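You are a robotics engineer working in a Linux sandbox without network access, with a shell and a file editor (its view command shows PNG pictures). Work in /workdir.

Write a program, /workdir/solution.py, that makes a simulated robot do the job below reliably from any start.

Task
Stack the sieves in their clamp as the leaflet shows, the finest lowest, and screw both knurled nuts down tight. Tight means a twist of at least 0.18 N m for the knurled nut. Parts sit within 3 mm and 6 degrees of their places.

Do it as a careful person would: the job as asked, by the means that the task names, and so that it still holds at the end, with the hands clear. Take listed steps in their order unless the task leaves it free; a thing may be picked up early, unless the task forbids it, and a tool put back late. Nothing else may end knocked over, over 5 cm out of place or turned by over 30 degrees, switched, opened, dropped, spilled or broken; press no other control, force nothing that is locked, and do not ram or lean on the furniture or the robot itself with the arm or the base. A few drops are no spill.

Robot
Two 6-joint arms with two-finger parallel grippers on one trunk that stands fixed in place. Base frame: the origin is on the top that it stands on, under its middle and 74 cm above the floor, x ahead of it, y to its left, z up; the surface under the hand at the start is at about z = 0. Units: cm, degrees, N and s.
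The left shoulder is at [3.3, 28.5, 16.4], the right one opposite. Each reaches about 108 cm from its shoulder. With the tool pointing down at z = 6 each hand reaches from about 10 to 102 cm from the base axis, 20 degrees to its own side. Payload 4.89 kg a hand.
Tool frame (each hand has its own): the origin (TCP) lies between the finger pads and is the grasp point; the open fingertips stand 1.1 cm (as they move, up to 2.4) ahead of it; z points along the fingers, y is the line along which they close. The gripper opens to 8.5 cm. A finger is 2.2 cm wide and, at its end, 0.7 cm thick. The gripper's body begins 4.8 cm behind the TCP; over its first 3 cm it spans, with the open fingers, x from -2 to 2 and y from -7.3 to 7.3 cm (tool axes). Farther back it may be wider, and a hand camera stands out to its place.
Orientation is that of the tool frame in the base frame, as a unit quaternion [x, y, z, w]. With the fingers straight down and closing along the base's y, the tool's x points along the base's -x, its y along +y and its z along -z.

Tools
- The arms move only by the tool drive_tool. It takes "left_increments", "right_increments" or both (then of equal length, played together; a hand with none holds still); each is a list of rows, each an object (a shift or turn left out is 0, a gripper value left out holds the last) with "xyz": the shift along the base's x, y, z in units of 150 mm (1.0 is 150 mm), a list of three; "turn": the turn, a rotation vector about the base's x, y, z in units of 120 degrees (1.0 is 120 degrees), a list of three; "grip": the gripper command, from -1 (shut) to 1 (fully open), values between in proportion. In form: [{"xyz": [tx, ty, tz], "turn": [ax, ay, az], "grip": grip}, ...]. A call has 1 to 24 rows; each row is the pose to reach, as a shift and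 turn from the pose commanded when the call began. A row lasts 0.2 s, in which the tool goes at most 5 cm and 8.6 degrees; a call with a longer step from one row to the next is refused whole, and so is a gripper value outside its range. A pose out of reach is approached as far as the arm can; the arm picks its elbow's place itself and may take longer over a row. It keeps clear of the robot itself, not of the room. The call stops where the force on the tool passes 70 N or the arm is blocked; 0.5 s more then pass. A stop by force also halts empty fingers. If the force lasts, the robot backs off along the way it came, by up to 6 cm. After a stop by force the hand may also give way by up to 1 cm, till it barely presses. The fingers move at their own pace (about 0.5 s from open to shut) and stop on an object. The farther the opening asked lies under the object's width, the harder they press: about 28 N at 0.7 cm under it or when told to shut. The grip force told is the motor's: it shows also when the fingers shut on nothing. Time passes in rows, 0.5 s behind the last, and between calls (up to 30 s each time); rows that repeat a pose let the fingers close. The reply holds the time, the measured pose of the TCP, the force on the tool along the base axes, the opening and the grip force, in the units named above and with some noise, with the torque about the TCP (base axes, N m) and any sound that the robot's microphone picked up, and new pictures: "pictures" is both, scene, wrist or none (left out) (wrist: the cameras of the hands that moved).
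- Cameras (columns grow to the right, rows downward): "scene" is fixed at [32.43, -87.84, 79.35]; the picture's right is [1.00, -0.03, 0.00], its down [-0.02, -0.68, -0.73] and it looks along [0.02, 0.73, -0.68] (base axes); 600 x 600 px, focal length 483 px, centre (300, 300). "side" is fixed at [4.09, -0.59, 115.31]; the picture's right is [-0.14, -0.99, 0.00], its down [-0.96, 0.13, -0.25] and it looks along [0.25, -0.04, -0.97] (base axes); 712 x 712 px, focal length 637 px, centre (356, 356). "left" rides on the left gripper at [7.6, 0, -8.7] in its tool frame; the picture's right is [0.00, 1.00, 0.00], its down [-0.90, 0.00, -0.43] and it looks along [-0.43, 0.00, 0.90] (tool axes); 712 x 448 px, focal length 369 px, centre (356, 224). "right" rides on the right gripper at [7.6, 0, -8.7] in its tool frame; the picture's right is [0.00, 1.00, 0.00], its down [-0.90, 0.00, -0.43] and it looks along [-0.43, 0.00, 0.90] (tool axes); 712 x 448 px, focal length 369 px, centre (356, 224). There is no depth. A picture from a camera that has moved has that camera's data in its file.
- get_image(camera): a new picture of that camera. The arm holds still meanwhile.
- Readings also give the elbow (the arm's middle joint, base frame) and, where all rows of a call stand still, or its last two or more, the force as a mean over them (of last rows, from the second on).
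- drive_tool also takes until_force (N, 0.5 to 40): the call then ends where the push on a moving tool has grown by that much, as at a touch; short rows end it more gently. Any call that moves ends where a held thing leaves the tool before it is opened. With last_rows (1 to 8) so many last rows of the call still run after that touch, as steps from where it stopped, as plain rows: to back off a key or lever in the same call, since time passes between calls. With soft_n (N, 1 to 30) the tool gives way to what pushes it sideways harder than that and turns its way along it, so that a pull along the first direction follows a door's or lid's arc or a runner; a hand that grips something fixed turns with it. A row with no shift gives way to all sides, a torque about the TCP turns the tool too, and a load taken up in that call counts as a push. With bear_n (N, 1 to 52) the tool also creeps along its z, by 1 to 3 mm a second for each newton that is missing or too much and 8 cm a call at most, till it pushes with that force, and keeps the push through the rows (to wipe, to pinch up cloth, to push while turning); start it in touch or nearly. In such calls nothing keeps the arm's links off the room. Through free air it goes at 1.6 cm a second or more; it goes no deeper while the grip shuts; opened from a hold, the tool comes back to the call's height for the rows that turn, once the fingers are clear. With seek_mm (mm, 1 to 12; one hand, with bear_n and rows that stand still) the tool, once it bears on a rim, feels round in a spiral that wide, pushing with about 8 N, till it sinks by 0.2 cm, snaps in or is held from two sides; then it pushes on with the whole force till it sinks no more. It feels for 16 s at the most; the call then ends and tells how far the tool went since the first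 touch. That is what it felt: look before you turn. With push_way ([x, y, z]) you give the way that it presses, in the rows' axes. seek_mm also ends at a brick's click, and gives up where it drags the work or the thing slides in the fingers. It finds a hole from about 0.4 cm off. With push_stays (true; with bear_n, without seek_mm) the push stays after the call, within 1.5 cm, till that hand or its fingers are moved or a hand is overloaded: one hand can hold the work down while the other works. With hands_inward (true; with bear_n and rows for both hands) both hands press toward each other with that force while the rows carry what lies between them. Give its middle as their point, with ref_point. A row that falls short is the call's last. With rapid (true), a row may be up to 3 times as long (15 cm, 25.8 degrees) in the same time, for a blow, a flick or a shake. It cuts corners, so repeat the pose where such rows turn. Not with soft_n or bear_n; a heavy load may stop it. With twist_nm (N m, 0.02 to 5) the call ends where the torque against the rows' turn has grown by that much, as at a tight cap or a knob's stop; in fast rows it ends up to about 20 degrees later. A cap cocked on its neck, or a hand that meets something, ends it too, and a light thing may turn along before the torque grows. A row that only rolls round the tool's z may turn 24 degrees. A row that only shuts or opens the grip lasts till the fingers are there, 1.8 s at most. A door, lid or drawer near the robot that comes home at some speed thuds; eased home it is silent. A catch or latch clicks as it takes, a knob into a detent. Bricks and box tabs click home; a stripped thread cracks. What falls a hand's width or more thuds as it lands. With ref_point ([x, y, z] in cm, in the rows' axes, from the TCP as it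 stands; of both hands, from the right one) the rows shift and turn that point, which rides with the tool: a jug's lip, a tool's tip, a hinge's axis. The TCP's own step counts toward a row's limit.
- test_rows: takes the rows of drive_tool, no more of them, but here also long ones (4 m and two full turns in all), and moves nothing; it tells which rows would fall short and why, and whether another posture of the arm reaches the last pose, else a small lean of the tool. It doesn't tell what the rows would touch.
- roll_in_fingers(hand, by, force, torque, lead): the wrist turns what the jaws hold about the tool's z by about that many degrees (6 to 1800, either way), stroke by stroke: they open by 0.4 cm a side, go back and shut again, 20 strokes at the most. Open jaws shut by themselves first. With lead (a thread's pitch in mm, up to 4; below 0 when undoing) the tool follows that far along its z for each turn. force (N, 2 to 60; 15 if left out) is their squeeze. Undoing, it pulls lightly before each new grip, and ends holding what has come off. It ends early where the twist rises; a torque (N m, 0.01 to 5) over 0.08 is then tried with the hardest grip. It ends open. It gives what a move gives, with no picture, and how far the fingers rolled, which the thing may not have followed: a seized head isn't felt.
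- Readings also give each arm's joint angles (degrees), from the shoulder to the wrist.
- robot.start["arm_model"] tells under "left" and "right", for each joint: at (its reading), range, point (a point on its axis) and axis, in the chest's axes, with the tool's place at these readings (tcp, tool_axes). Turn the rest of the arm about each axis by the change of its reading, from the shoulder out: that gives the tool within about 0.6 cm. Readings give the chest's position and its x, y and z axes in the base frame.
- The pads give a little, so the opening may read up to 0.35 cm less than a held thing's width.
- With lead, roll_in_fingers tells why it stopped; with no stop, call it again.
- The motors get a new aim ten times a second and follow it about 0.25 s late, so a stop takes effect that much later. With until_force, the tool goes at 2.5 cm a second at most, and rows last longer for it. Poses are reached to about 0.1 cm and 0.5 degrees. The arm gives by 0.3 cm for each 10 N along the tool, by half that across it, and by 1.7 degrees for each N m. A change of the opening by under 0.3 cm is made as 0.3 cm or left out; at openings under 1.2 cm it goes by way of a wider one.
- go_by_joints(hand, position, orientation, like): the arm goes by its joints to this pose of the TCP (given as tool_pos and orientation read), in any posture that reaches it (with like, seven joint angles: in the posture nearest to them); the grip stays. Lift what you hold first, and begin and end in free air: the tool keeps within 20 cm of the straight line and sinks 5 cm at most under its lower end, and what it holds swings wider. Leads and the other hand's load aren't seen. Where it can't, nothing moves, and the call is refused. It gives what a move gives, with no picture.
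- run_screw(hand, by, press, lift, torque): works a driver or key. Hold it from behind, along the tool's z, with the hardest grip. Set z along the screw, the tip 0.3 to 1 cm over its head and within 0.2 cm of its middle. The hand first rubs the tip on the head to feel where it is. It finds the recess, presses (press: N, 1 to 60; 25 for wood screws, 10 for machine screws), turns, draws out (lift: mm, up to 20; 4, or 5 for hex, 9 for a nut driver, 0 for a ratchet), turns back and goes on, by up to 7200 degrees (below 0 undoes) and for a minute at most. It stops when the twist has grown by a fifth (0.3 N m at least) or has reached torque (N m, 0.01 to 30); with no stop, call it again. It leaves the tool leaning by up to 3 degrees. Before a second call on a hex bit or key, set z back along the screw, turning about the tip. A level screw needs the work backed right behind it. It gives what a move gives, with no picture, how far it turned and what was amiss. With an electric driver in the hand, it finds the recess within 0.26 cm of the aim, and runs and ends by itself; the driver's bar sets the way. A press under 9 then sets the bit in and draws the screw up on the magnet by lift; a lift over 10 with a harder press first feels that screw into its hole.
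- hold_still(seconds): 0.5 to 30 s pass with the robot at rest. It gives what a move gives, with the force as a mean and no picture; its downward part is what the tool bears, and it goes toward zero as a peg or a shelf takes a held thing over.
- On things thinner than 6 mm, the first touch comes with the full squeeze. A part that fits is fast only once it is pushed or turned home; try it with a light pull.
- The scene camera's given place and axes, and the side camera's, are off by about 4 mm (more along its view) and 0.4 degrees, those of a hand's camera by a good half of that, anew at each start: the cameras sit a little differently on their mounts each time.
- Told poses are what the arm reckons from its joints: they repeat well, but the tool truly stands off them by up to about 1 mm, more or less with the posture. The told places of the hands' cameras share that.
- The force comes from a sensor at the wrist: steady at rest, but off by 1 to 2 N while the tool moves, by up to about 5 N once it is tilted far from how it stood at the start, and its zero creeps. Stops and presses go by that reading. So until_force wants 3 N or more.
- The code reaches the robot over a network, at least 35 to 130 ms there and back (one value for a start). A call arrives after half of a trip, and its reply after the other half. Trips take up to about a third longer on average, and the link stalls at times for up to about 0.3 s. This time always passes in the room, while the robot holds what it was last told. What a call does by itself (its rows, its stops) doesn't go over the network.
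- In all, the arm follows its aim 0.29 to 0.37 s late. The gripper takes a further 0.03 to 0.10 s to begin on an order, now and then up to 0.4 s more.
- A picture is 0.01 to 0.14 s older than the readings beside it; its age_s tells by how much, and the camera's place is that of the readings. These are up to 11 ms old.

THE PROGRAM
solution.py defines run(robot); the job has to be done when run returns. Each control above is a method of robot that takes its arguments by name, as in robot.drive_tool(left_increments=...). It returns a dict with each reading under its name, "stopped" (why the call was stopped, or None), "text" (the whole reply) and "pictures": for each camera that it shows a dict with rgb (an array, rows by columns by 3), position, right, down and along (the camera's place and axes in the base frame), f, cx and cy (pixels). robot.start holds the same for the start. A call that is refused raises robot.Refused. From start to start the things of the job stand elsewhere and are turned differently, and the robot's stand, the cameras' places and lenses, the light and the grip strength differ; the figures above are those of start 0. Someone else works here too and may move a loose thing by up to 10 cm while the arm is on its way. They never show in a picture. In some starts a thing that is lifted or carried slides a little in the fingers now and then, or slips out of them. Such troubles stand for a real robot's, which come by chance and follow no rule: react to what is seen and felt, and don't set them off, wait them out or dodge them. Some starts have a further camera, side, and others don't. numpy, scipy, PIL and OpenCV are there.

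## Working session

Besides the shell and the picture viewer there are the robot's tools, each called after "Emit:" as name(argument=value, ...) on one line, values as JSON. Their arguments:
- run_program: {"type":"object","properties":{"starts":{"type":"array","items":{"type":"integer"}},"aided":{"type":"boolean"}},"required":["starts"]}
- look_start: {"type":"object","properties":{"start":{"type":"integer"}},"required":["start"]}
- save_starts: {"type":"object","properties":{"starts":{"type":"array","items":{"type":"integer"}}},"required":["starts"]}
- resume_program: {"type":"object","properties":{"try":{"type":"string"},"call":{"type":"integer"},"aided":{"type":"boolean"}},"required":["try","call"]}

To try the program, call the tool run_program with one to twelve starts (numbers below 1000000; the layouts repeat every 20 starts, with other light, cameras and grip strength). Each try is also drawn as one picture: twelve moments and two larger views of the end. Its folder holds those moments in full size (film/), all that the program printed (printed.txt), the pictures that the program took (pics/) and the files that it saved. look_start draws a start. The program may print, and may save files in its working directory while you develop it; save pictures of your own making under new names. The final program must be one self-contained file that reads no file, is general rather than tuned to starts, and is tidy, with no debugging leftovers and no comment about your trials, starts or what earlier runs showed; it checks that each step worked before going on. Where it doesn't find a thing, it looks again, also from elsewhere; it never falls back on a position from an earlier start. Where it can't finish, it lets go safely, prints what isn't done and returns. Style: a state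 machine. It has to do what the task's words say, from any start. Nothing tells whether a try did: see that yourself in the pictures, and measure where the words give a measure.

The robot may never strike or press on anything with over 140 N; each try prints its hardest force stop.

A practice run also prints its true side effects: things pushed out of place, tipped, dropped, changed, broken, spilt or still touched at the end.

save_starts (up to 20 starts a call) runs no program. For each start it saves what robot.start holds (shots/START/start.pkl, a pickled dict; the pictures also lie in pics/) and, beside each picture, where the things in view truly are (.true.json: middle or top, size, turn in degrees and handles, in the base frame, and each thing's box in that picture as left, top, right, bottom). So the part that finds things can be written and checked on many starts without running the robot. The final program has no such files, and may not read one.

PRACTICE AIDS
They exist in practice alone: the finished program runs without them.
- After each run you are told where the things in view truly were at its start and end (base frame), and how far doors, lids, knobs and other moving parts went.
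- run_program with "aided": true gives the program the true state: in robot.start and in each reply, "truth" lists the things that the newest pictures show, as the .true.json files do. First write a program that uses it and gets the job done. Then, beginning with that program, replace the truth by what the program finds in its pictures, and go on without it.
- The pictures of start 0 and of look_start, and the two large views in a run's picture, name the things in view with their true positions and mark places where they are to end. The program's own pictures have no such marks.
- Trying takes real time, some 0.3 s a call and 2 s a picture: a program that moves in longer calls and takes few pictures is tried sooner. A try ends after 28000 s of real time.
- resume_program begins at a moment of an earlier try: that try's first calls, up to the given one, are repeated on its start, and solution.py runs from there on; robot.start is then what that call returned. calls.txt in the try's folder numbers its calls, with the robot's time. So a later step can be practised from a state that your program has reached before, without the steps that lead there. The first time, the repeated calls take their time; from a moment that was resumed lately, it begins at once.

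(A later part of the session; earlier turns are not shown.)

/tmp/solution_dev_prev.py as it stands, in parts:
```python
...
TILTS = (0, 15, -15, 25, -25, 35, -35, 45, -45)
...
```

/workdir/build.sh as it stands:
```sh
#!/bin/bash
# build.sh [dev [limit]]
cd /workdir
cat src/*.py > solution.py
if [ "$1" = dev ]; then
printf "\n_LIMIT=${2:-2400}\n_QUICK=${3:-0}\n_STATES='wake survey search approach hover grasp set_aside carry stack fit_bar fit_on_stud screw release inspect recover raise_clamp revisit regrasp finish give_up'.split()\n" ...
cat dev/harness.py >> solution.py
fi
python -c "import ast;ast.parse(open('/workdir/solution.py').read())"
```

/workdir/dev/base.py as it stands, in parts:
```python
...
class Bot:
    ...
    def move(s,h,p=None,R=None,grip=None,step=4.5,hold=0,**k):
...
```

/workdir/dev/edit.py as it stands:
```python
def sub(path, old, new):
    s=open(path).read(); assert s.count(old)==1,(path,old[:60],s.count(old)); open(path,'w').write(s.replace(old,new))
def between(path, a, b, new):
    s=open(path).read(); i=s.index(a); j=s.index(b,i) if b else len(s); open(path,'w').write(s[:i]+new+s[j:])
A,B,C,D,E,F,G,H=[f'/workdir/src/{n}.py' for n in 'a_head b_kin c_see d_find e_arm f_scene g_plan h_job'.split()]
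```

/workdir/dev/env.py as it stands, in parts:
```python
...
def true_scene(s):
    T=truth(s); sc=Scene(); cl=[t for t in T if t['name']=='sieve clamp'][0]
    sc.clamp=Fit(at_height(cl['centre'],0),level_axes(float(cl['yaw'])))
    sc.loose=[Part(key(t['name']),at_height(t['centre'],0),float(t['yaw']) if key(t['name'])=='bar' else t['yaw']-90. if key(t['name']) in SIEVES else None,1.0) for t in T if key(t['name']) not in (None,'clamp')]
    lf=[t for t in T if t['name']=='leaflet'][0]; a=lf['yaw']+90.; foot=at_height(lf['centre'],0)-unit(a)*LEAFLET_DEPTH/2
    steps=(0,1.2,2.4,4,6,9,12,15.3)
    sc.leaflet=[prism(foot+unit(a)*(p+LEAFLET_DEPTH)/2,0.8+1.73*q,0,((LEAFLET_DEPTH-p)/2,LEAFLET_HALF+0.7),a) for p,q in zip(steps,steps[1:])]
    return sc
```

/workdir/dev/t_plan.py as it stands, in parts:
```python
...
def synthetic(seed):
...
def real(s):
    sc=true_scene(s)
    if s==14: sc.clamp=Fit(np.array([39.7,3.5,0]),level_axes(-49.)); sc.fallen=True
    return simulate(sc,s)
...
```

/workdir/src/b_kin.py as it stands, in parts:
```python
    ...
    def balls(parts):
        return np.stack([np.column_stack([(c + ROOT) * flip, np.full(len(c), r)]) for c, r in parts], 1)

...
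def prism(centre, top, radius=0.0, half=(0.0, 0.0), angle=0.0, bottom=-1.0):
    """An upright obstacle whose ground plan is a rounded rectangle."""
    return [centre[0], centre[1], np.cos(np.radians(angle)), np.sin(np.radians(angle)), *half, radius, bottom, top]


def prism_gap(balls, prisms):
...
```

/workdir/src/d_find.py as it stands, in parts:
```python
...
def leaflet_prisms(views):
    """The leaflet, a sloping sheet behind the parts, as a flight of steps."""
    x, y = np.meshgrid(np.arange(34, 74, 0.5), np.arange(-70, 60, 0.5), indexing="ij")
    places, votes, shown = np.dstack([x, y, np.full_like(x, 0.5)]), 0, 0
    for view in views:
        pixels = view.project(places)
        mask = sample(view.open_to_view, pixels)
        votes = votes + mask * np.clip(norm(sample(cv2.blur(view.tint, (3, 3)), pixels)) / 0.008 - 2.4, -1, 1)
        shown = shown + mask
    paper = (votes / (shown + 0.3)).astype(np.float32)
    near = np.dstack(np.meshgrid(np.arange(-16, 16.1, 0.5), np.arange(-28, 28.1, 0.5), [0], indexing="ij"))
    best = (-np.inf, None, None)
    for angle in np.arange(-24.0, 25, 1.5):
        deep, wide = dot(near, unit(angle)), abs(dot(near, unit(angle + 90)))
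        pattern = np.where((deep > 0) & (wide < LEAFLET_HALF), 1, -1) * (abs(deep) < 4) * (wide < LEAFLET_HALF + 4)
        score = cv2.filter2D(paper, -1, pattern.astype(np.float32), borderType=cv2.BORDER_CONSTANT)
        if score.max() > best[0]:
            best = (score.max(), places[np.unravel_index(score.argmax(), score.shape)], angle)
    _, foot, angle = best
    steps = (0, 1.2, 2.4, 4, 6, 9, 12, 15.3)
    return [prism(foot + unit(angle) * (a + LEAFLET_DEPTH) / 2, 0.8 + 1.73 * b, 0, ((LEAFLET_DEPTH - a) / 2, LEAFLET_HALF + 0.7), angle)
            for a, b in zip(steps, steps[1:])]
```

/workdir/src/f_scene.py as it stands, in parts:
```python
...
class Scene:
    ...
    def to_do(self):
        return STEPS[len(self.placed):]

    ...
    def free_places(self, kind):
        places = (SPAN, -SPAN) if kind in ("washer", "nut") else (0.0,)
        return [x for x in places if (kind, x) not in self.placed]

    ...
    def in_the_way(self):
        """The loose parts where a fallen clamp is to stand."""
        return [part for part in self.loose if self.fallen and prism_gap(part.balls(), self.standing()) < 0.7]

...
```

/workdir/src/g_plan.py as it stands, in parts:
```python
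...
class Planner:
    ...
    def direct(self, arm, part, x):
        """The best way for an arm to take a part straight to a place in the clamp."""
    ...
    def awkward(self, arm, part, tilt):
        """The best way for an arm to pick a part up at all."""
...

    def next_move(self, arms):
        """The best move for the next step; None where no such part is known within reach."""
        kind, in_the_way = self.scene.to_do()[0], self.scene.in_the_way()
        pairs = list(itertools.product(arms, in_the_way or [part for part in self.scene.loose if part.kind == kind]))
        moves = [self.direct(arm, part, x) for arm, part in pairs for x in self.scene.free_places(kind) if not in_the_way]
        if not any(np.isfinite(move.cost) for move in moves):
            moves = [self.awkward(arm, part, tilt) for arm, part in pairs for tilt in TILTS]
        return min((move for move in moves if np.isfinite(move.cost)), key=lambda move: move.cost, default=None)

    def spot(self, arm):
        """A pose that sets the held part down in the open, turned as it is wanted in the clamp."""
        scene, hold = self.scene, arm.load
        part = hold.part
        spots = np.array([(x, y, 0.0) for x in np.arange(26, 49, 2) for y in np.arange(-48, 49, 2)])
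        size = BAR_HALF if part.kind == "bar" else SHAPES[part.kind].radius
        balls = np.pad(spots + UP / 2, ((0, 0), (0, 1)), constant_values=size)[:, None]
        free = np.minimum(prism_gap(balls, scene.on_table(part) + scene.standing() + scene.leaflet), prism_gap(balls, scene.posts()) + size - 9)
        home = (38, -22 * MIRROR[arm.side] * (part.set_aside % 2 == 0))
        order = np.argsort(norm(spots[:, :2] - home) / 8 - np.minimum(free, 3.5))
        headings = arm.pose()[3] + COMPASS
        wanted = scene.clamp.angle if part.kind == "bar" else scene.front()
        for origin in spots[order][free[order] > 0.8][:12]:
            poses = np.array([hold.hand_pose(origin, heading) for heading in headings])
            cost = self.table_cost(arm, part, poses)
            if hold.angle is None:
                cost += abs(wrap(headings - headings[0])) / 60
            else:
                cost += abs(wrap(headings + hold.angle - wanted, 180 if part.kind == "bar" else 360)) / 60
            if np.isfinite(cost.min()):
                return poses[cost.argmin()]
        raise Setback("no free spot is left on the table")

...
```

```bash
cd /workdir/dev; python - <<'E'
exec(open('edit.py').read())
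sub(D,"steps = (0, 1.2, 2.4, 4, 6, 9, 12, 15.3)","steps = (0, 0.6, 1.2, 1.9, 2.6, 3.3, 4, 5, 6.5, 9, 12, 15.3)")
sub('env.py',"steps=(0,1.2,2.4,4,6,9,12,15.3)","steps=(0, 0.6, 1.2, 1.9, 2.6, 3.3, 4, 5, 6.5, 9, 12, 15.3)")
between(G,'    def next_move(self, arms):','    def spot(self, arm):','''    def options(self, arms):
        """Groups of moves, the most useful first: to the clamp, to a better spot, and with a neighbour out of the way."""
        scene, kind = self.scene, self.scene.to_do()[0]
        parts = scene.in_the_way()
        if not parts:
            parts = [part for part in scene.loose if part.kind == kind]
            yield [self.direct(arm, part, x) for arm in arms for part in parts for x in scene.free_places(kind)]
        yield [self.awkward(arm, part, tilt) for arm in arms for part in parts for tilt in TILTS]
        neighbours = [other for other in scene.loose if not other.set_aside
                      and any(other is not part and prism_gap(other.balls(), [part.prism()]) < 3 for part in parts)]
        yield [self.awkward(arm, part, tilt) for arm in arms for part in neighbours for tilt in TILTS]

    def next_move(self, arms):
        """The best move for the next step; None where no such part is known within reach."""
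        possible = ([move for move in moves if np.isfinite(move.cost)] for moves in self.options(arms))
        return min(next(filter(None, possible), []), key=lambda move: move.cost, default=None)

''')
E
cat > /tmp/b.py <<'E'
import sys; sys.path.insert(0,'/workdir/dev')
from t_plan import *
for s in (22,35,67,81,89,46): 
    r=synthetic(s); print(r[0],r[2][:2])
print(real(14))
E
OMP_NUM_THREADS=1 python /tmp/b.py; cd /workdir; ./build.sh && python dev/names.py && ./build.sh dev 3300 0
```

```text
22 [ 24.59 -10.82] -84 ['UNREACHABLE bar [43.91 14.12  0.  ] clamp [ 24.59 -10.82   0.  ] -84']
35 [26.67 -9.13] -65 ['UNREACHABLE bar [45.32  2.11  0.  ] clamp [26.67 -9.13  0.  ] -65']
67 [24.02 -9.97] -107 ['UNREACHABLE bar [44.35  8.2   0.  ] clamp [24.02 -9.97  0.  ] -107']
81 [24.69 -9.18] -87 []
89 [29.16 -9.54] -125 []
46 [ 23.62 -20.45] -86 ['UNREACHABLE yellow [ 14.72 -32.87   0.  ] clamp [ 23.62 -20.45   0.  ] -86']
(14, ['ora:l10/T0', 'swing:left[ 51.34  22.89   2.79  41.   -51.8 ]', 'pan:r', 'pur:r', 'blu:l', 'tea:r-40/T-35', 'tea:r', 'gre:l', 'yel:r60/T-25', 'yel:r', 'ora:l', 'red:r-10/T-25', 'red:r', 'lid:l', 'bar:l', 'was:r', 'was:r', 'nut:r', 'nut:r'], [], 571, 9.0)
undefined {}
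unused []
attrs ['Refused', 'T', 'all', 'append', 'argmax', 'argmin', 'as_matrix', 'as_rotvec', 'astype', 'clear', 'copy', 'count', 'fromkeys', 'get', 'join', 'max', 'min', 'pop', 'reduce', 'remove', 'reshape', 'shape', 'solve', 'start', 'sum', 'tolist', 'values']
longest line 144 lines 1831
```

Emit:
run_program(starts=[134,154,174,120,122,126,127,128,130,132,135,136])

```text
start 134: the program ran to its end; ended at 983 s after 380 calls; force stops 0; side effects: none; picture: runs/023_start134/film.png
truly, at the start (base frame, cm): sieve clamp middle [52.7, 14.6, 2.8], turned 131.0 degrees; collecting pan middle [13.5, -6.5, 1.3], turned -55.0 degrees; purple sieve middle [33.5, -47.5, 1.3], turned -134.0 degrees; blue sieve middle [32.8, 18.6, 1.3], turned -122.0 degrees; teal sieve middle [12.8, -54.3, 1.3], turned -103.0 degrees; green sieve middle [23.8, 2.4, 1.3], turned -86.0 degrees; yellow sieve middle [14.0, -26.1, 1.3], turned -107.0 degrees; orange sieve middle [35.3, 6.3, 1.3], turned -50.0 degrees; red sieve middle [23.1, -45.1, 1.3], turned -74.0 degrees; sieve lid middle [20.6, 17.7, 1.2], turned -108.0 degrees; clamp bar middle [53.1, 1.3, 0.7], turned -65.0 degrees; thick washer middle [31.3, -3.5, 0.5], turned -81.0 degrees; thick washer middle [42.5, -25.4, 0.5], turned -111.0 degrees; knurled nut middle [39.3, -37.5, 0.8], turned -167.0 degrees; knurled nut middle [48.9, -43.9, 0.8], turned -173.0 degrees; leaflet middle [65.3, -21.0, 13.3], turned -99.0 degrees
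truly, at the end (base frame, cm): sieve clamp middle [39.4, 3.1, 11.9], turned 129.0 degrees; collecting pan middle [39.4, 3.2, 3.2], turned -2.0 degrees; purple sieve middle [39.5, 3.2, 5.2], turned -49.0 degrees; blue sieve middle [39.5, 3.2, 7.2], turned -51.0 degrees; teal sieve middle [39.5, 3.2, 9.2], turned -51.0 degrees; green sieve middle [39.5, 3.2, 11.2], turned -51.0 degrees; yellow sieve middle [39.4, 3.2, 13.2], turned -50.0 degrees; orange sieve middle [39.5, 3.2, 15.2], turned -52.0 degrees; red sieve middle [39.4, 3.2, 17.2], turned -51.0 degrees; sieve lid middle [39.4, 3.2, 19.1], turned -143.0 degrees; clamp bar middle [39.5, 3.1, 21.1], turned -51.0 degrees; thick washer middle [35.0, 8.5, 22.3], turned -51.0 degrees; thick washer middle [43.8, -2.3, 22.3], turned -77.0 degrees; knurled nut middle [35.0, 8.6, 23.6], turned -167.0 degrees; knurled nut middle [43.8, -2.3, 23.6], turned -180.0 degrees
done: the sieves are stacked and both nuts are tight
208 MB real 1672 s, sim 983 s, 380 calls

start 154: the program ran to its end; ended at 985 s after 399 calls; force stops 0; side effects: none; picture: runs/023_start154/film.png
truly, at the start (base frame, cm): sieve clamp middle [52.7, 14.6, 2.8], turned 131.0 degrees; collecting pan middle [13.5, -6.5, 1.3], turned -55.0 degrees; purple sieve middle [33.5, -47.5, 1.3], turned -134.0 degrees; blue sieve middle [32.8, 18.6, 1.3], turned -122.0 degrees; teal sieve middle [12.8, -54.3, 1.3], turned -103.0 degrees; green sieve middle [23.8, 2.4, 1.3], turned -86.0 degrees; yellow sieve middle [14.0, -26.1, 1.3], turned -107.0 degrees; orange sieve middle [35.3, 6.3, 1.3], turned -50.0 degrees; red sieve middle [23.1, -45.1, 1.3], turned -74.0 degrees; sieve lid middle [20.6, 17.7, 1.2], turned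 -108.0 degrees; clamp bar middle [53.1, 1.3, 0.7], turned -65.0 degrees; thick washer middle [31.3, -3.5, 0.5], turned -81.0 degrees; thick washer middle [42.5, -25.4, 0.5], turned -111.0 degrees; knurled nut middle [39.3, -37.5, 0.8], turned -167.0 degrees; knurled nut middle [48.9, -43.9, 0.8], turned -173.0 degrees; leaflet middle [65.3, -21.0, 13.3], turned -99.0 degrees
truly, at the end (base frame, cm): sieve clamp middle [39.3, 3.3, 11.9], turned 128.0 degrees; collecting pan middle [39.3, 3.4, 3.2], turned 3.0 degrees; purple sieve middle [39.3, 3.4, 5.2], turned -50.0 degrees; blue sieve middle [39.3, 3.4, 7.2], turned -53.0 degrees; teal sieve middle [39.3, 3.4, 9.2], turned -53.0 degrees; green sieve middle [39.3, 3.4, 11.2], turned -53.0 degrees; yellow sieve middle [39.3, 3.4, 13.2], turned -53.0 degrees; orange sieve middle [39.3, 3.4, 15.2], turned -53.0 degrees; red sieve middle [39.3, 3.4, 17.2], turned -53.0 degrees; sieve lid middle [39.3, 3.4, 19.1], turned -139.0 degrees; clamp bar middle [39.4, 3.4, 21.1], turned -52.0 degrees; thick washer middle [35.0, 8.9, 22.3], turned -67.0 degrees; thick washer middle [43.6, -2.2, 22.3], turned -77.0 degrees; knurled nut middle [35.0, 8.9, 23.6], turned -164.0 degrees; knurled nut middle [43.6, -2.2, 23.6], turned -179.0 degrees
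setback: the right arm has no free way
setback: the right arm was stopped in row 3 (right hand): the held thing left the tool; the commanded pose is now the measured one
done: the sieves are stacked and both nuts are tight
209 MB real 1544 s, sim 984 s, 399 calls

start 174: the program ran to its end; ended at 1018 s after 377 calls; force stops 0; side effects: none; picture: runs/023_start174/film.png
truly, at the start (base frame, cm): sieve clamp middle [52.7, 14.6, 2.8], turned 131.0 degrees; collecting pan middle [13.5, -6.5, 1.3], turned -55.0 degrees; purple sieve middle [33.5, -47.5, 1.3], turned -134.0 degrees; blue sieve middle [32.8, 18.6, 1.3], turned -122.0 degrees; teal sieve middle [12.8, -54.3, 1.3], turned -103.0 degrees; green sieve middle [23.8, 2.4, 1.3], turned -86.0 degrees; yellow sieve middle [14.0, -26.1, 1.3], turned -107.0 degrees; orange sieve middle [35.3, 6.3, 1.3], turned -50.0 degrees; red sieve middle [23.1, -45.1, 1.3], turned -74.0 degrees; sieve lid middle [20.6, 17.7, 1.2], turned -108.0 degrees; clamp bar middle [53.1, 1.3, 0.7], turned -65.0 degrees; thick washer middle [31.3, -3.5, 0.5], turned -81.0 degrees; thick washer middle [42.5, -25.4, 0.5], turned -111.0 degrees; knurled nut middle [39.3, -37.5, 0.8], turned -167.0 degrees; knurled nut middle [48.9, -43.9, 0.8], turned -173.0 degrees; leaflet middle [65.3, -21.0, 13.3], turned -99.0 degrees
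truly, at the end (base frame, cm): sieve clamp middle [39.5, 3.0, 11.9], turned 128.0 degrees; collecting pan middle [39.5, 3.1, 3.2], turned 3.0 degrees; purple sieve middle [39.5, 3.1, 5.2], turned -50.0 degrees; blue sieve middle [39.5, 3.1, 7.2], turned -53.0 degrees; teal sieve middle [39.5, 3.1, 9.2], turned -53.0 degrees; green sieve middle [39.5, 3.1, 11.2], turned -53.0 degrees; yellow sieve middle [39.6, 3.1, 13.2], turned -52.0 degrees; orange sieve middle [39.6, 3.1, 15.2], turned -54.0 degrees; red sieve middle [39.6, 3.1, 17.2], turned -54.0 degrees; sieve lid middle [39.6, 3.1, 19.1], turned -139.0 degrees; clamp bar middle [39.6, 3.1, 21.1], turned -52.0 degrees; thick washer middle [35.3, 8.6, 22.3], turned -68.0 degrees; thick washer middle [43.9, -2.4, 22.3], turned -78.0 degrees; knurled nut middle [35.2, 8.6, 23.6], turned -169.0 degrees; knurled nut middle [43.8, -2.5, 23.6], turned 175.0 degrees
setback: the right arm has no free way
done: the sieves are stacked and both nuts are tight
208 MB real 1653 s, sim 1017 s, 377 calls

start 120: the program ran to its end; ended at 893 s after 346 calls; force stops 0; side effects: none; picture: runs/023_start120/film.png
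truly, at the start (base frame, cm): sieve clamp middle [27.6, -8.9, 11.9], turned -93.0 degrees; collecting pan middle [17.1, 2.0, 1.3], turned -95.0 degrees; purple sieve middle [33.7, -36.4, 1.3], turned -120.0 degrees; blue sieve middle [24.0, 28.6, 1.3], turned -85.0 degrees; teal sieve middle [18.3, -46.0, 1.3], turned -78.0 degrees; green sieve middle [24.6, 17.2, 1.3], turned -99.0 degrees; yellow sieve middle [18.8, -24.6, 1.3], turned -112.0 degrees; orange sieve middle [37.8, 15.5, 1.3], turned -101.0 degrees; red sieve middle [18.1, -33.9, 1.3], turned -55.0 degrees; sieve lid middle [16.0, 12.1, 1.2], turned -116.0 degrees; clamp bar middle [43.8, -0.3, 0.7], turned -116.0 degrees; thick washer middle [23.3, 7.5, 0.5], turned -118.0 degrees; thick washer middle [44.1, -22.0, 0.5], turned -81.0 degrees; knurled nut middle [38.4, -20.7, 0.8], turned 178.0 degrees; knurled nut middle [44.5, -32.1, 0.8], turned 159.0 degrees; leaflet middle [64.8, -13.4, 13.3], turned -91.0 degrees
truly, at the end (base frame, cm): sieve clamp middle [27.6, -8.9, 11.9], turned -93.0 degrees; collecting pan middle [27.6, -9.0, 3.2], turned -103.0 degrees; purple sieve middle [27.6, -8.9, 5.2], turned -92.0 degrees; blue sieve middle [27.6, -8.9, 7.2], turned -94.0 degrees; teal sieve middle [27.7, -8.9, 9.2], turned -94.0 degrees; green sieve middle [27.6, -9.0, 11.2], turned -94.0 degrees; yellow sieve middle [27.6, -8.9, 13.2], turned -92.0 degrees; orange sieve middle [27.6, -8.9, 15.2], turned -94.0 degrees; red sieve middle [27.7, -9.0, 17.2], turned -93.0 degrees; sieve lid middle [27.6, -9.0, 19.1], turned -164.0 degrees; clamp bar middle [27.6, -9.0, 21.1], turned -93.0 degrees; thick washer middle [28.1, -1.9, 22.3], turned -160.0 degrees; thick washer middle [27.2, -15.9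, 22.3], turned -89.0 degrees; knurled nut middle [28.0, -1.9, 23.6], turned 144.0 degrees; knurled nut middle [27.2, -15.9, 23.6], turned 162.0 degrees
done: the sieves are stacked and both nuts are tight
206 MB real 1439 s, sim 893 s, 346 calls

start 122: the program ran to its end; ended at 958 s after 359 calls; force stops 0; side effects: none; picture: runs/023_start122/film.png
truly, at the start (base frame, cm): sieve clamp middle [24.6, -9.7, 11.9], turned -115.0 degrees; collecting pan middle [18.1, 6.9, 1.3], turned -89.0 degrees; purple sieve middle [44.3, -26.2, 1.3], turned -140.0 degrees; blue sieve middle [42.4, 17.6, 1.3], turned -99.0 degrees; teal sieve middle [37.8, -41.1, 1.3], turned -88.0 degrees; green sieve middle [19.4, 15.8, 1.3], turned -72.0 degrees; yellow sieve middle [18.3, -26.0, 1.3], turned -94.0 degrees; orange sieve middle [30.9, 14.8, 1.3], turned -99.0 degrees; red sieve middle [25.5, -35.8, 1.3], turned -64.0 degrees; sieve lid middle [20.1, 27.9, 1.2], turned -87.0 degrees; clamp bar middle [43.3, -3.3, 0.7], turned -125.0 degrees; thick washer middle [28.3, 5.3, 0.5], turned -82.0 degrees; thick washer middle [28.8, -27.4, 0.5], turned -101.0 degrees; knurled nut middle [42.7, -18.7, 0.8], turned 141.0 degrees; knurled nut middle [46.1, -36.8, 0.8], turned -168.0 degrees; leaflet middle [62.8, -16.3, 13.3], turned -87.0 degrees
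truly, at the end (base frame, cm): sieve clamp middle [24.6, -9.8, 11.9], turned -115.0 degrees; collecting pan middle [24.6, -9.8, 3.2], turned -119.0 degrees; purple sieve middle [24.6, -9.8, 5.2], turned -114.0 degrees; blue sieve middle [24.6, -9.8, 7.2], turned -116.0 degrees; teal sieve middle [24.6, -9.8, 9.2], turned -114.0 degrees; green sieve middle [24.6, -9.8, 11.2], turned -116.0 degrees; yellow sieve middle [24.6, -9.8, 13.2], turned -115.0 degrees; orange sieve middle [24.6, -9.8, 15.2], turned -116.0 degrees; red sieve middle [24.6, -9.8, 17.2], turned -115.0 degrees; sieve lid middle [24.6, -9.8, 19.1], turned -96.0 degrees; clamp bar middle [24.5, -9.8, 21.1], turned -115.0 degrees; thick washer middle [27.6, -3.4, 22.3], turned -106.0 degrees; thick washer middle [21.6, -16.2, 22.3], turned -69.0 degrees; knurled nut middle [27.6, -3.5, 23.6], turned 155.0 degrees; knurled nut middle [21.6, -16.1, 23.6], turned 173.0 degrees
done: the sieves are stacked and both nuts are tight
206 MB real 1627 s, sim 957 s, 359 calls

start 126: the program ran to its end; ended at 931 s after 365 calls; force stops 0; side effects: none; picture: runs/023_start126/film.png
truly, at the start (base frame, cm): sieve clamp middle [26.8, -10.8, 11.9], turned -96.0 degrees; collecting pan middle [19.3, 5.8, 1.3], turned -118.0 degrees; purple sieve middle [41.3, -35.8, 1.3], turned -140.0 degrees; blue sieve middle [39.2, 27.3, 1.3], turned -102.0 degrees; teal sieve middle [31.0, -48.7, 1.3], turned -92.0 degrees; green sieve middle [23.6, 15.0, 1.3], turned -99.0 degrees; yellow sieve middle [12.0, -17.1, 1.3], turned -51.0 degrees; orange sieve middle [33.8, 12.2, 1.3], turned -100.0 degrees; red sieve middle [13.9, -27.9, 1.3], turned -75.0 degrees; sieve lid middle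 [14.0, 20.2, 1.2], turned -96.0 degrees; clamp bar middle [42.5, 6.8, 0.7], turned -76.0 degrees; thick washer middle [38.2, -7.6, 0.5], turned -123.0 degrees; thick washer middle [28.6, -26.7, 0.5], turned -123.0 degrees; knurled nut middle [42.4, -20.5, 0.8], turned 159.0 degrees; knurled nut middle [48.3, -27.0, 0.8], turned 163.0 degrees; leaflet middle [60.7, 0.1, 13.3], turned -86.0 degrees
truly, at the end (base frame, cm): sieve clamp middle [26.8, -10.9, 11.9], turned -97.0 degrees; collecting pan middle [26.8, -10.9, 3.2], turned -159.0 degrees; purple sieve middle [26.9, -10.9, 5.2], turned -96.0 degrees; blue sieve middle [26.8, -10.9, 7.2], turned -97.0 degrees; teal sieve middle [26.8, -10.9, 9.2], turned -97.0 degrees; green sieve middle [26.8, -10.9, 11.2], turned -97.0 degrees; yellow sieve middle [26.8, -10.9, 13.2], turned -97.0 degrees; orange sieve middle [26.8, -10.9, 15.2], turned -97.0 degrees; red sieve middle [26.8, -10.9, 17.2], turned -97.0 degrees; sieve lid middle [26.8, -10.9, 19.1], turned -119.0 degrees; clamp bar middle [26.8, -10.9, 21.1], turned -96.0 degrees; thick washer middle [27.6, -3.9, 22.3], turned -131.0 degrees; thick washer middle [26.0, -17.8, 22.3], turned -83.0 degrees; knurled nut middle [27.6, -4.0, 23.6], turned 125.0 degrees; knurled nut middle [26.0, -17.9, 23.6], turned 125.0 degrees
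done: the sieves are stacked and both nuts are tight
208 MB real 1521 s, sim 931 s, 365 calls

start 127: the program ran to its end; ended at 944 s after 360 calls; force stops 0; side effects: none; picture: runs/023_start127/film.png
truly, at the start (base frame, cm): sieve clamp middle [27.4, -9.9, 11.9], turned -80.0 degrees; collecting pan middle [15.3, 1.8, 1.3], turned -64.0 degrees; purple sieve middle [40.2, -36.7, 1.3], turned -120.0 degrees; blue sieve middle [33.1, 25.3, 1.3], turned -79.0 degrees; teal sieve middle [31.9, -48.6, 1.3], turned -94.0 degrees; green sieve middle [24.6, 7.8, 1.3], turned -102.0 degrees; yellow sieve middle [17.7, -25.6, 1.3], turned -51.0 degrees; orange sieve middle [32.7, 14.7, 1.3], turned -81.0 degrees; red sieve middle [28.0, -38.0, 1.3], turned -67.0 degrees; sieve lid middle [23.7, 22.4, 1.2], turned -85.0 degrees; clamp bar middle [43.5, 14.0, 0.7], turned -110.0 degrees; thick washer middle [37.2, -0.6, 0.5], turned -105.0 degrees; thick washer middle [33.6, -26.7, 0.5], turned -83.0 degrees; knurled nut middle [45.9, -25.8, 0.8], turned -171.0 degrees; knurled nut middle [38.8, -25.4, 0.8], turned 172.0 degrees; leaflet middle [63.0, 1.9, 13.3], turned -98.0 degrees
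truly, at the end (base frame, cm): sieve clamp middle [27.4, -9.9, 11.9], turned -80.0 degrees; collecting pan middle [27.4, -9.9, 3.2], turned 30.0 degrees; purple sieve middle [27.4, -9.8, 5.2], turned -80.0 degrees; blue sieve middle [27.4, -9.8, 7.2], turned -81.0 degrees; teal sieve middle [27.4, -9.8, 9.2], turned -82.0 degrees; green sieve middle [27.5, -9.8, 11.2], turned -81.0 degrees; yellow sieve middle [27.5, -9.8, 13.2], turned -81.0 degrees; orange sieve middle [27.5, -9.8, 15.2], turned -81.0 degrees; red sieve middle [27.4, -9.8, 17.2], turned -77.0 degrees; sieve lid middle [27.5, -9.8, 19.1], turned -125.0 degrees; clamp bar middle [27.5, -9.8, 21.1], turned -80.0 degrees; thick washer middle [26.3, -3.0, 22.3], turned -136.0 degrees; thick washer middle [28.6, -16.8, 22.3], turned -59.0 degrees; knurled nut middle [28.6, -16.8, 23.6], turned -170.0 degrees; knurled nut middle [26.2, -3.0, 23.6], turned 152.0 degrees
setback: the right arm was stopped in row 3 (right hand): the held thing left the tool; the commanded pose is now the measured one
done: the sieves are stacked and both nuts are tight
206 MB real 1467 s, sim 943 s, 360 calls

start 128: the program ran to its end; ended at 942 s after 360 calls; force stops 0; side effects: none; picture: runs/023_start128/film.png
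truly, at the start (base frame, cm): sieve clamp middle [31.0, -20.5, 11.9], turned -97.0 degrees; collecting pan middle [12.8, -8.9, 1.3], turned -61.0 degrees; purple sieve middle [34.2, -44.5, 1.3], turned -103.0 degrees; blue sieve middle [33.0, 17.2, 1.3], turned -107.0 degrees; teal sieve middle [19.5, -54.9, 1.3], turned -123.0 degrees; green sieve middle [22.5, 5.8, 1.3], turned -108.0 degrees; yellow sieve middle [11.8, -30.6, 1.3], turned -99.0 degrees; orange sieve middle [32.7, 5.4, 1.3], turned -51.0 degrees; red sieve middle [19.3, -42.4, 1.3], turned -92.0 degrees; sieve lid middle [12.1, 10.1, 1.2], turned -107.0 degrees; clamp bar middle [42.9, 4.5, 0.7], turned -97.0 degrees; thick washer middle [45.4, -8.7, 0.5], turned -111.0 degrees; thick washer middle [21.4, -34.6, 0.5], turned -75.0 degrees; knurled nut middle [48.2, -36.0, 0.8], turned -161.0 degrees; knurled nut middle [43.5, -47.9, 0.8], turned -151.0 degrees; leaflet middle [61.9, -10.5, 13.3], turned -97.0 degrees
truly, at the end (base frame, cm): sieve clamp middle [31.0, -20.5, 11.9], turned -96.0 degrees; collecting pan middle [31.0, -20.6, 3.2], turned -43.0 degrees; purple sieve middle [31.0, -20.5, 5.2], turned -96.0 degrees; blue sieve middle [31.0, -20.5, 7.2], turned -96.0 degrees; teal sieve middle [31.0, -20.5, 9.2], turned -98.0 degrees; green sieve middle [31.0, -20.5, 11.2], turned -98.0 degrees; yellow sieve middle [31.0, -20.5, 13.2], turned -96.0 degrees; orange sieve middle [31.0, -20.5, 15.2], turned -98.0 degrees; red sieve middle [31.1, -20.5, 17.2], turned -97.0 degrees; sieve lid middle [31.1, -20.6, 19.1], turned -104.0 degrees; clamp bar middle [31.0, -20.6, 21.1], turned -96.0 degrees; thick washer middle [31.8, -13.6, 22.3], turned -162.0 degrees; thick washer middle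 [30.2, -27.5, 22.3], turned -68.0 degrees; knurled nut middle [31.8, -13.6, 23.6], turned -174.0 degrees; knurled nut middle [30.2, -27.5, 23.6], turned -170.0 degrees
done: the sieves are stacked and both nuts are tight
206 MB real 1514 s, sim 942 s, 360 calls

start 130: the program ran to its end; ended at 880 s after 332 calls; force stops 0; side effects: none; picture: runs/023_start130/film.png
truly, at the start (base frame, cm): sieve clamp middle [28.6, -19.5, 11.9], turned -71.0 degrees; collecting pan middle [27.4, -3.9, 1.3], turned -87.0 degrees; purple sieve middle [33.9, -49.1, 1.3], turned -109.0 degrees; blue sieve middle [29.2, 18.6, 1.3], turned -98.0 degrees; teal sieve middle [14.9, -54.3, 1.3], turned -102.0 degrees; green sieve middle [15.8, 5.3, 1.3], turned -81.0 degrees; yellow sieve middle [21.0, -34.5, 1.3], turned -90.0 degrees; orange sieve middle [34.4, 6.5, 1.3], turned -86.0 degrees; red sieve middle [18.6, -44.4, 1.3], turned -68.0 degrees; sieve lid middle [20.8, 15.0, 1.2], turned -112.0 degrees; clamp bar middle [44.0, 1.4, 0.7], turned -93.0 degrees; thick washer middle [40.9, -14.6, 0.5], turned -73.0 degrees; thick washer middle [36.6, -35.0, 0.5], turned -101.0 degrees; knurled nut middle [41.3, -34.3, 0.8], turned 176.0 degrees; knurled nut middle [43.6, -48.0, 0.8], turned 161.0 degrees; leaflet middle [61.5, -17.6, 13.3], turned -93.0 degrees
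truly, at the end (base frame, cm): sieve clamp middle [28.5, -19.5, 11.9], turned -71.0 degrees; collecting pan middle [28.5, -19.5, 3.2], turned -87.0 degrees; purple sieve middle [28.6, -19.5, 5.2], turned -72.0 degrees; blue sieve middle [28.6, -19.5, 7.2], turned -70.0 degrees; teal sieve middle [28.6, -19.5, 9.2], turned -72.0 degrees; green sieve middle [28.6, -19.5, 11.2], turned -72.0 degrees; yellow sieve middle [28.6, -19.5, 13.2], turned -72.0 degrees; orange sieve middle [28.6, -19.5, 15.2], turned -72.0 degrees; red sieve middle [28.6, -19.5, 17.2], turned -73.0 degrees; sieve lid middle [28.7, -19.6, 19.1], turned -149.0 degrees; clamp bar middle [28.6, -19.6, 21.1], turned -71.0 degrees; thick washer middle [26.4, -12.9, 22.3], turned -112.0 degrees; thick washer middle [30.8, -26.2, 22.3], turned -127.0 degrees; knurled nut middle [26.3, -12.9, 23.6], turned -179.0 degrees; knurled nut middle [30.8, -26.1, 23.6], turned 143.0 degrees
done: the sieves are stacked and both nuts are tight
207 MB real 1488 s, sim 880 s, 332 calls

start 132: the program ran to its end; ended at 933 s after 380 calls; force stops 0; side effects: none; picture: runs/023_start132/film.png
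truly, at the start (base frame, cm): sieve clamp middle [26.0, 0.1, 11.9], turned -89.0 degrees; collecting pan middle [15.5, 16.2, 1.3], turned -110.0 degrees; purple sieve middle [34.7, -25.2, 1.3], turned -142.0 degrees; blue sieve middle [35.5, 35.0, 1.3], turned -83.0 degrees; teal sieve middle [29.0, -35.4, 1.3], turned -100.0 degrees; green sieve middle [24.6, 24.7, 1.3], turned -95.0 degrees; yellow sieve middle [13.9, -15.6, 1.3], turned -65.0 degrees; orange sieve middle [34.6, 24.8, 1.3], turned -102.0 degrees; red sieve middle [21.5, -24.9, 1.3], turned -82.0 degrees; sieve lid middle [18.1, 34.4, 1.2], turned -100.0 degrees; clamp bar middle [42.1, 19.2, 0.7], turned -85.0 degrees; thick washer middle [28.4, 13.2, 0.5], turned -85.0 degrees; thick washer middle [30.0, -15.1, 0.5], turned -108.0 degrees; knurled nut middle [37.6, -17.3, 0.8], turned 172.0 degrees; knurled nut middle [43.0, -17.4, 0.8], turned 151.0 degrees; leaflet middle [61.7, -6.0, 13.3], turned -79.0 degrees
truly, at the end (base frame, cm): sieve clamp middle [26.0, 0.0, 11.9], turned -89.0 degrees; collecting pan middle [26.0, 0.1, 3.2], turned -155.0 degrees; purple sieve middle [26.0, 0.1, 5.2], turned -89.0 degrees; blue sieve middle [26.0, 0.1, 7.2], turned -89.0 degrees; teal sieve middle [26.1, 0.1, 9.2], turned -90.0 degrees; green sieve middle [26.1, 0.1, 11.2], turned -90.0 degrees; yellow sieve middle [26.1, 0.1, 13.2], turned -90.0 degrees; orange sieve middle [26.1, 0.1, 15.2], turned -90.0 degrees; red sieve middle [26.1, 0.0, 17.2], turned -91.0 degrees; sieve lid middle [26.1, 0.0, 19.1], turned -108.0 degrees; clamp bar middle [26.0, 0.0, 21.1], turned -89.0 degrees; thick washer middle [26.0, 7.0, 22.3], turned -70.0 degrees; thick washer middle [26.0, -7.0, 22.3], turned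 -68.0 degrees; knurled nut middle [25.9, 7.0, 23.6], turned 141.0 degrees; knurled nut middle [26.1, -7.0, 23.6], turned 168.0 degrees
setback: the left arm was stopped in row 3 (left hand): the held thing left the tool; the commanded pose is now the measured one
done: the sieves are stacked and both nuts are tight
206 MB real 1480 s, sim 932 s, 380 calls

start 135: the program ran to its end; ended at 937 s after 347 calls; force stops 0; side effects: none; picture: runs/023_start135/film.png
truly, at the start (base frame, cm): sieve clamp middle [28.8, -0.2, 11.9], turned -116.0 degrees; collecting pan middle [15.6, 15.1, 1.3], turned -83.0 degrees; purple sieve middle [34.1, -27.8, 1.3], turned -129.0 degrees; blue sieve middle [40.3, 36.0, 1.3], turned -145.0 degrees; teal sieve middle [27.0, -37.8, 1.3], turned -73.0 degrees; green sieve middle [22.0, 25.6, 1.3], turned -87.0 degrees; yellow sieve middle [14.0, -8.3, 1.3], turned -93.0 degrees; orange sieve middle [30.4, 24.5, 1.3], turned -84.0 degrees; red sieve middle [21.8, -17.1, 1.3], turned -31.0 degrees; sieve lid middle [24.2, 33.9, 1.2], turned -123.0 degrees; clamp bar middle [42.7, 21.0, 0.7], turned -92.0 degrees; thick washer middle [31.7, 16.0, 0.5], turned -126.0 degrees; thick washer middle [35.0, -18.9, 0.5], turned -77.0 degrees; knurled nut middle [42.0, -10.1, 0.8], turned -161.0 degrees; knurled nut middle [42.1, -20.6, 0.8], turned -154.0 degrees; leaflet middle [59.6, 6.3, 13.3], turned -80.0 degrees
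truly, at the end (base frame, cm): sieve clamp middle [28.7, -0.3, 11.9], turned -116.0 degrees; collecting pan middle [28.7, -0.3, 3.2], turned -143.0 degrees; purple sieve middle [28.7, -0.3, 5.2], turned -115.0 degrees; blue sieve middle [28.7, -0.3, 7.2], turned -115.0 degrees; teal sieve middle [28.8, -0.3, 9.2], turned -115.0 degrees; green sieve middle [28.8, -0.3, 11.2], turned -116.0 degrees; yellow sieve middle [28.8, -0.2, 13.2], turned -115.0 degrees; orange sieve middle [28.8, -0.3, 15.2], turned -116.0 degrees; red sieve middle [28.7, -0.3, 17.2], turned -115.0 degrees; sieve lid middle [28.7, -0.3, 19.1], turned -149.0 degrees; clamp bar middle [28.8, -0.2, 21.1], turned -116.0 degrees; thick washer middle [31.8, 6.0, 22.3], turned -161.0 degrees; thick washer middle [25.8, -6.6, 22.3], turned -37.0 degrees; knurled nut middle [31.8, 6.0, 23.6], turned 161.0 degrees; knurled nut middle [25.7, -6.6, 23.6], turned -142.0 degrees
done: the sieves are stacked and both nuts are tight
206 MB real 1516 s, sim 936 s, 347 calls

start 136: the program ran to its end; ended at 1170 s after 589 calls; force stops 0; side effects: none; picture: runs/023_start136/film.png
truly, at the start (base frame, cm): sieve clamp middle [26.3, -10.0, 11.9], turned -76.0 degrees; collecting pan middle [12.4, -0.4, 1.3], turned -71.0 degrees; purple sieve middle [35.5, -35.6, 1.3], turned -129.0 degrees; blue sieve middle [30.3, 23.9, 1.3], turned -87.0 degrees; teal sieve middle [28.2, -45.1, 1.3], turned -94.0 degrees; green sieve middle [22.5, 12.2, 1.3], turned -102.0 degrees; yellow sieve middle [26.2, -26.0, 1.3], turned -87.0 degrees; orange sieve middle [42.5, 15.4, 1.3], turned -67.0 degrees; red sieve middle [13.4, -27.6, 1.3], turned -29.0 degrees; sieve lid middle [16.4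, 23.2, 1.2], turned -60.0 degrees; clamp bar middle [45.8, 1.4, 0.7], turned -104.0 degrees; thick washer middle [34.7, 10.6, 0.5], turned -107.0 degrees; thick washer middle [37.6, -26.7, 0.5], turned -77.0 degrees; knurled nut middle [44.0, -22.3, 0.8], turned -174.0 degrees; knurled nut middle [43.1, -32.3, 0.8], turned 146.0 degrees; leaflet middle [63.6, -3.1, 13.3], turned -95.0 degrees
truly, at the end (base frame, cm): sieve clamp middle [26.3, -10.1, 11.9], turned -76.0 degrees; collecting pan middle [26.3, -10.0, 3.2], turned 53.0 degrees; purple sieve middle [26.3, -10.0, 5.2], turned -71.0 degrees; blue sieve middle [26.3, -10.0, 7.2], turned -77.0 degrees; teal sieve middle [26.3, -10.0, 9.2], turned -77.0 degrees; green sieve middle [26.4, -10.0, 11.2], turned -77.0 degrees; yellow sieve middle [26.3, -10.1, 13.2], turned -77.0 degrees; orange sieve middle [26.3, -10.1, 15.2], turned -77.0 degrees; red sieve middle [26.3, -10.0, 17.2], turned -77.0 degrees; sieve lid middle [26.3, -10.0, 19.1], turned -81.0 degrees; clamp bar middle [26.4, -10.1, 21.1], turned -76.0 degrees; thick washer middle [24.7, -3.3, 22.3], turned -158.0 degrees; thick washer middle [28.0, -16.9, 22.3], turned -98.0 degrees; knurled nut middle [38.4, 21.6, 0.8], turned 143.0 degrees; knurled nut middle [28.0, -16.9, 23.6], turned 149.0 degrees
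setback: the right arm was stopped in row 4 (right hand): the held thing left the tool; the commanded pose is now the measured one
setback: the nut does not go over the stud
stopped: one step takes too many tries; not done: nut
205 MB real 1682 s, sim 1169 s, 589 calls
```

```bash
cd /workdir; cp -r src src_v3; grep -n "" runs/023_start136/trace.txt | awk 'NR>1' | grep -n -A400 "APPROACH nut" | cut -d: -f2- | cut -c1-190 | sed -n '20,130p'
```

```text
[330 767s] HOVER nut 
[332 770s] GRASP nut right pick [ 44.03 -22.36   2.72  10.     0.  ] place -7.0 44.072990006285735 part [ 44.03 -22.36   0.  ] None
[337 779s] CARRY nut 
[339 780s]    stop: stopped in row 4 (right hand): the held thing left the tool; the commanded pose is now the
[339 780s] SETBACK the right arm was stopped in row 4 (right hand): the held thing left the tool; the commanded pose is now the measured one
[339 780s] RECOVER nut 
237:[341 783s] APPROACH nut 
[341 783s] HOVER nut 
[343 785s] SEARCH nut 
240:[345 788s] APPROACH nut 
[345 788s] HOVER nut 
[349 796s] GRASP nut left pick [ 42.94  -9.16   2.72 355.     0.  ] place -7.0 -50.927009993714265 part [42.94 -9.16  0.  ] None
243:[352 802s] APPROACH nut 
[352 802s] HOVER nut 
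[354 803s] GRASP nut left pick [ 42.9   -9.12   2.72 355.     0.  ] place -7.0 -50.927009993714265 part [42.9  -9.12  0.  ] None
246:[357 809s] APPROACH nut 
[357 809s] HOVER nut 
[359 810s] GRASP nut left pick [ 42.93  -9.14   2.72 355.     0.  ] place -7.0 -50.927009993714265 part [42.93 -9.14  0.  ] None
249:[362 816s] APPROACH nut 
[362 816s] HOVER nut 
[364 818s] GRASP nut left pick [ 42.91  -9.15   2.72 355.     0.  ] place -7.0 -50.927009993714265 part [42.91 -9.15  0.  ] None
252:[367 823s] APPROACH nut 
[367 823s] HOVER nut 
[369 825s] GRASP nut left pick [ 42.82  -9.12   2.72 355.     0.  ] place -7.0 -50.927009993714265 part [42.82 -9.12  0.  ] None
255:[372 830s] APPROACH nut 
[372 830s] HOVER nut 
[374 832s] GRASP nut left pick [ 42.9   -9.14   2.72 355.     0.  ] place -7.0 -50.927009993714265 part [42.9  -9.14  0.  ] None
258:[377 838s] APPROACH nut 
[377 838s] HOVER nut 
[379 839s] GRASP nut left pick [ 42.92  -9.14   2.72 355.     0.  ] place -7.0 -50.927009993714265 part [42.92 -9.14  0.  ] None
261:[382 845s] APPROACH nut 
[382 845s] HOVER nut 
[384 846s] SEARCH nut 
264:[385 848s] APPROACH nut 
[385 848s] HOVER nut 
[387 850s] GRASP nut left pick [ 42.91  -9.15   2.72 355.     0.  ] place -7.0 -50.927009993714265 part [42.91 -9.15  0.  ] None
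267:[390 856s] APPROACH nut 
[390 856s] HOVER nut 
[392 858s] GRASP nut left pick [ 42.92  -9.16   2.72 355.     0.  ] place -7.0 -50.927009993714265 part [42.92 -9.16  0.  ] None
270:[395 863s] APPROACH nut 
[395 863s] HOVER nut 
[397 865s] GRASP nut left pick [ 42.91  -9.14   2.72 355.     0.  ] place -7.0 -50.927009993714265 part [42.91 -9.14  0.  ] None
[402 873s] CARRY nut 
[404 877s]    measure [ 0.01 -0.03  2.7 ] tilt -0.0 a None
[404 877s]    refit_clamp 0.07 [ 26.29 -10.05   0.  ] a-76.1 lean0.2 v0.55 f0.91
[404 877s] FIT_ON_STUD nut 
[406 878s]    measure [ 0.01 -0.02  2.7 ] tilt 0.0 a None
[406 878s]    stud_tip -7.0 [-0.08  0.04  0.  ]
[409 884s]    measure [ 0.02 -0.02  2.7 ] tilt 0.0 a None
[409 884s]    underside nut 1.04 at [ 24.61  -3.2   26.54 -50.93  -0.1 ] stop True
[412 889s]    measure [ 0.02 -0.03  2.7 ] tilt 0.0 a None
[412 889s]    underside nut 1.02 at [ 24.5   -3.17  26.52 -50.93  -0.1 ] stop True
[415 895s]    measure [ 0.02 -0.03  2.7 ] tilt 0.0 a None
[415 895s]    underside nut 1.04 at [ 24.6   -3.27  26.53 -50.93   0.31] stop True
[418 900s]    measure [ 0.02 -0.03  2.7 ] tilt 0.0 a None
[418 900s]    underside nut 1.01 at [ 24.66  -3.1   26.51 -50.93  -0.1 ] stop True
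[421 906s]    measure [ 0.02 -0.03  2.7 ] tilt 0.0 a None
[421 906s]    underside nut 1.01 at [ 24.74  -3.14  26.51 -50.93  -0.1 ] stop True
[424 912s]    measure [ 0.02 -0.03  2.7 ] tilt -0.0 a None
[424 912s]    underside nut 1.05 at [ 24.48  -3.27  26.54 -50.93   0.26] stop True
[427 918s]    measure [ 0.02 -0.03  2.7 ] tilt -0.0 a None
[427 918s]    underside nut 1.01 at [ 24.55  -3.06  26.51 -50.93  -0.16] stop True
[430 923s]    measure [ 0.03 -0.03  2.7 ] tilt -0.0 a None
[430 923s]    underside nut 1.02 at [ 24.68  -3.29  26.52 -50.93  -0.16] stop True
[433 929s]    measure [ 0.03 -0.03  2.7 ] tilt -0.0 a None
[433 929s]    underside nut 1.01 at [ 24.72  -3.1   26.51 -50.93  -0.16] stop True
[436 935s]    measure [ 0.03 -0.03  2.7 ] tilt -0.0 a None
[436 935s]    underside nut 1.02 at [ 24.42  -3.18  26.52 -50.93  -0.  ] stop True
[439 940s]    measure [ 0.02 -0.03  2.7 ] tilt -0.0 a None
[439 940s]    underside nut 1.01 at [ 24.63  -3.36  26.51 -50.93  -0.  ] stop True
[442 946s]    measure [ 0.02 -0.03  2.7 ] tilt -0.0 a None
[442 946s]    underside nut 1.02 at [ 24.6   -2.98  26.52 -50.93  -0.05] stop True
[445 951s]    measure [ 0.02 -0.01  2.31] tilt -0.0 a None
[445 951s]    underside nut 1.56 at [ 24.88  -3.19  26.67 -50.93  -0.05] stop True
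[448 955s]    measure [ 0.03 -0.01  2.85] tilt -0.0 a None
[448 955s]    underside nut 1.06 at [ 24.43  -3.29  26.7  -50.93   0.31] stop True
[451 960s]    measure [ 0.03 -0.01  2.85] tilt -0.0 a None
[451 960s]    underside nut 1.04 at [ 24.35  -3.08  26.68 -50.93  -0.35] stop True
[454 966s]    measure [ 0.03 -0.01  2.85] tilt -0.0 a None
[454 966s]    underside nut 1.04 at [ 24.52  -3.37  26.68 -50.93   0.36] stop True
[457 972s]    measure [ 0.02 -0.01  2.85] tilt -0.0 a None
[457 972s]    underside nut 1.00 at [ 24.54  -3.01  26.65 -50.93  -0.  ] stop True
[460 977s]    measure [ 0.02 -0.01  2.85] tilt -0.0 a None
[460 977s]    underside nut 1.03 at [ 24.72  -3.42  26.68 -50.93  -0.  ] stop True
[463 983s]    measure [ 0.02 -0.    2.85] tilt -0.0 a None
[463 983s]    underside nut 1.05 at [ 24.7   -2.95  26.69 -50.93   0.36] stop True
[466 989s]    measure [ 0.03 -0.    2.85] tilt -0.0 a None
[466 989s]    underside nut 1.03 at [ 24.77  -3.29  26.67 -50.93  -0.35] stop True
[469 994s]    measure [ 0.03 -0.    2.85] tilt -0.0 a None
[469 994s]    underside nut 1.04 at [ 24.89  -3.11  26.67 -50.93   0.46] stop True
[469 994s] SETBACK the nut does not go over the stud
[469 994s] RECOVER nut 
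[470 996s] SET_ASIDE nut 
[472 999s]    measure [ 0.02 -0.    2.85] tilt -0.0 a None
325:[476 1008s] APPROACH nut 
[476 1008s] HOVER nut 
[478 1010s] SEARCH nut 
328:[480 1013s] APPROACH nut 
[480 1013s] HOVER nut 
[482 1016s] SEARCH nut 
331:[483 1018s] APPROACH nut 
[483 1018s] HOVER nut 
[485 1020s] SEARCH nut 
334:[486 1022s] APPROACH nut 
[486 1022s] HOVER nut 
[488 1024s] GRASP nut left pick [ 38.17  21.82   2.72 310.     0.  ] place -7.0 -51.071185011934304 part [38.17 21.82  0.  ] None
337:[491 1029s] APPROACH nut 
[491 1029s] HOVER nut 
[493 1031s] GRASP nut left pick [ 38.22  21.78   2.72 310.     0.  ] place -7.0 -51.071185011934304 part [38.22 21.78  0.  ] None
340:[496 1036s] APPROACH nut 
[496 1036s] HOVER nut 
```

```bash
cd /workdir; grep -A28 "APPROACH purple" runs/023_start136/trace.txt | cut -c1-190 | head -60; grep -B6 -A8 "no free way" runs/023_start174/trace.txt | cut -c1-190
```

```text
[36 66s] APPROACH purple 
[36 66s] HOVER purple 
[40 74s] HOVER purple 
[42 76s] GRASP purple right pick [ 35.54 -35.6    2.99   5.     0.  ] place 0.0 59.42355926592387 part [ 35.54 -35.6    0.  ] 140.0
[47 85s] CARRY purple 
[49 89s]    measure [-0.06  0.    3.02] tilt -0.2 a 135.0
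[49 89s]    refit_clamp 0.09 [26.45 -9.9  -0.  ] a-75.8 lean0.2 v0.79 f0.87
[49 89s] STACK purple 
[50 91s]    measure [-0.05  0.    3.02] tilt -0.2 a 135.0
[50 91s]    rim [-0.12 -0.  ]
[53 97s]    measure [-0.04  0.01  3.02] tilt -0.2 a 135.0
[53 97s]    underside purple 0.06 at [26.32 -9.93  6.97 59.33 -0.36] stop True
[53 97s] RELEASE purple 
[54 98s] INSPECT purple 
[55 100s]    part_at_seat purple [-0.12  0.01  0.07] lean0.1 f0.94
[56 102s] APPROACH blue 
[56 102s] HOVER blue 
[60 109s] GRASP blue left pick [ 30.28  23.92   2.99 -36.     0.  ] place 0.0 -25.8382178802904 part [30.28 23.92  0.  ] 184.0
[65 117s] CARRY blue 
[67 121s]    measure [ 0.03 -0.02  3.01] tilt 0.2 a 220.0
[67 121s]    refit_clamp 0.09 [26.25 -9.98  0.  ] a-75.5 lean0.1 v0.82 f0.90
[67 121s] STACK blue 
[68 124s]    measure [ 0.04 -0.01  3.01] tilt 0.2 a 220.0
[68 124s]    rim [0.04 0.14]
[71 130s]    measure [0.04 0.   3.01] tilt 0.2 a 220.0
[71 130s]    underside blue 0.02 at [ 26.32  -9.87   8.92 -25.77   0.08] stop True
[71 130s] RELEASE blue 
[72 131s] INSPECT blue 
[73 132s]    part_at_seat blue [0.05 0.1  0.01] lean0.6 f0.90
[111 231s]    part_at_seat blue [-0.03  0.05 -0.  ] lean0.8 f0.84
[112 234s] APPROACH teal 
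[112 234s] HOVER teal 
[116 242s] GRASP teal right pick [ 13.3  -54.72   3.11 320.   -35.  ] place None None part [ 12.82 -54.32   0.  ] None
[121 251s] SET_ASIDE teal 
[122 251s]    test: right hand would fall short: row 2, 3, 4, 5 (row 2: the arm would meet the robot's body; short by 11.5 cm and 0.0 degrees; another posture of the arm 
[122 251s] SETBACK the right arm has no free way
[122 251s] RECOVER teal 
[123 252s] SET_ASIDE teal 
[125 255s]    measure [-1.25 -0.01  2.95] tilt -35.1 a None
[129 264s] APPROACH teal 
[129 264s] HOVER teal 
[131 267s] GRASP teal right pick [ 35.96 -21.99   2.99 -32.     0.  ] place 0.0 -1.8162037507554842 part [ 35.96 -21.99   0.  ] 188.0
[136 276s] CARRY teal 
[138 280s]    measure [ 0.02 -0.01  2.97] tilt 0.2 a 220.0
```

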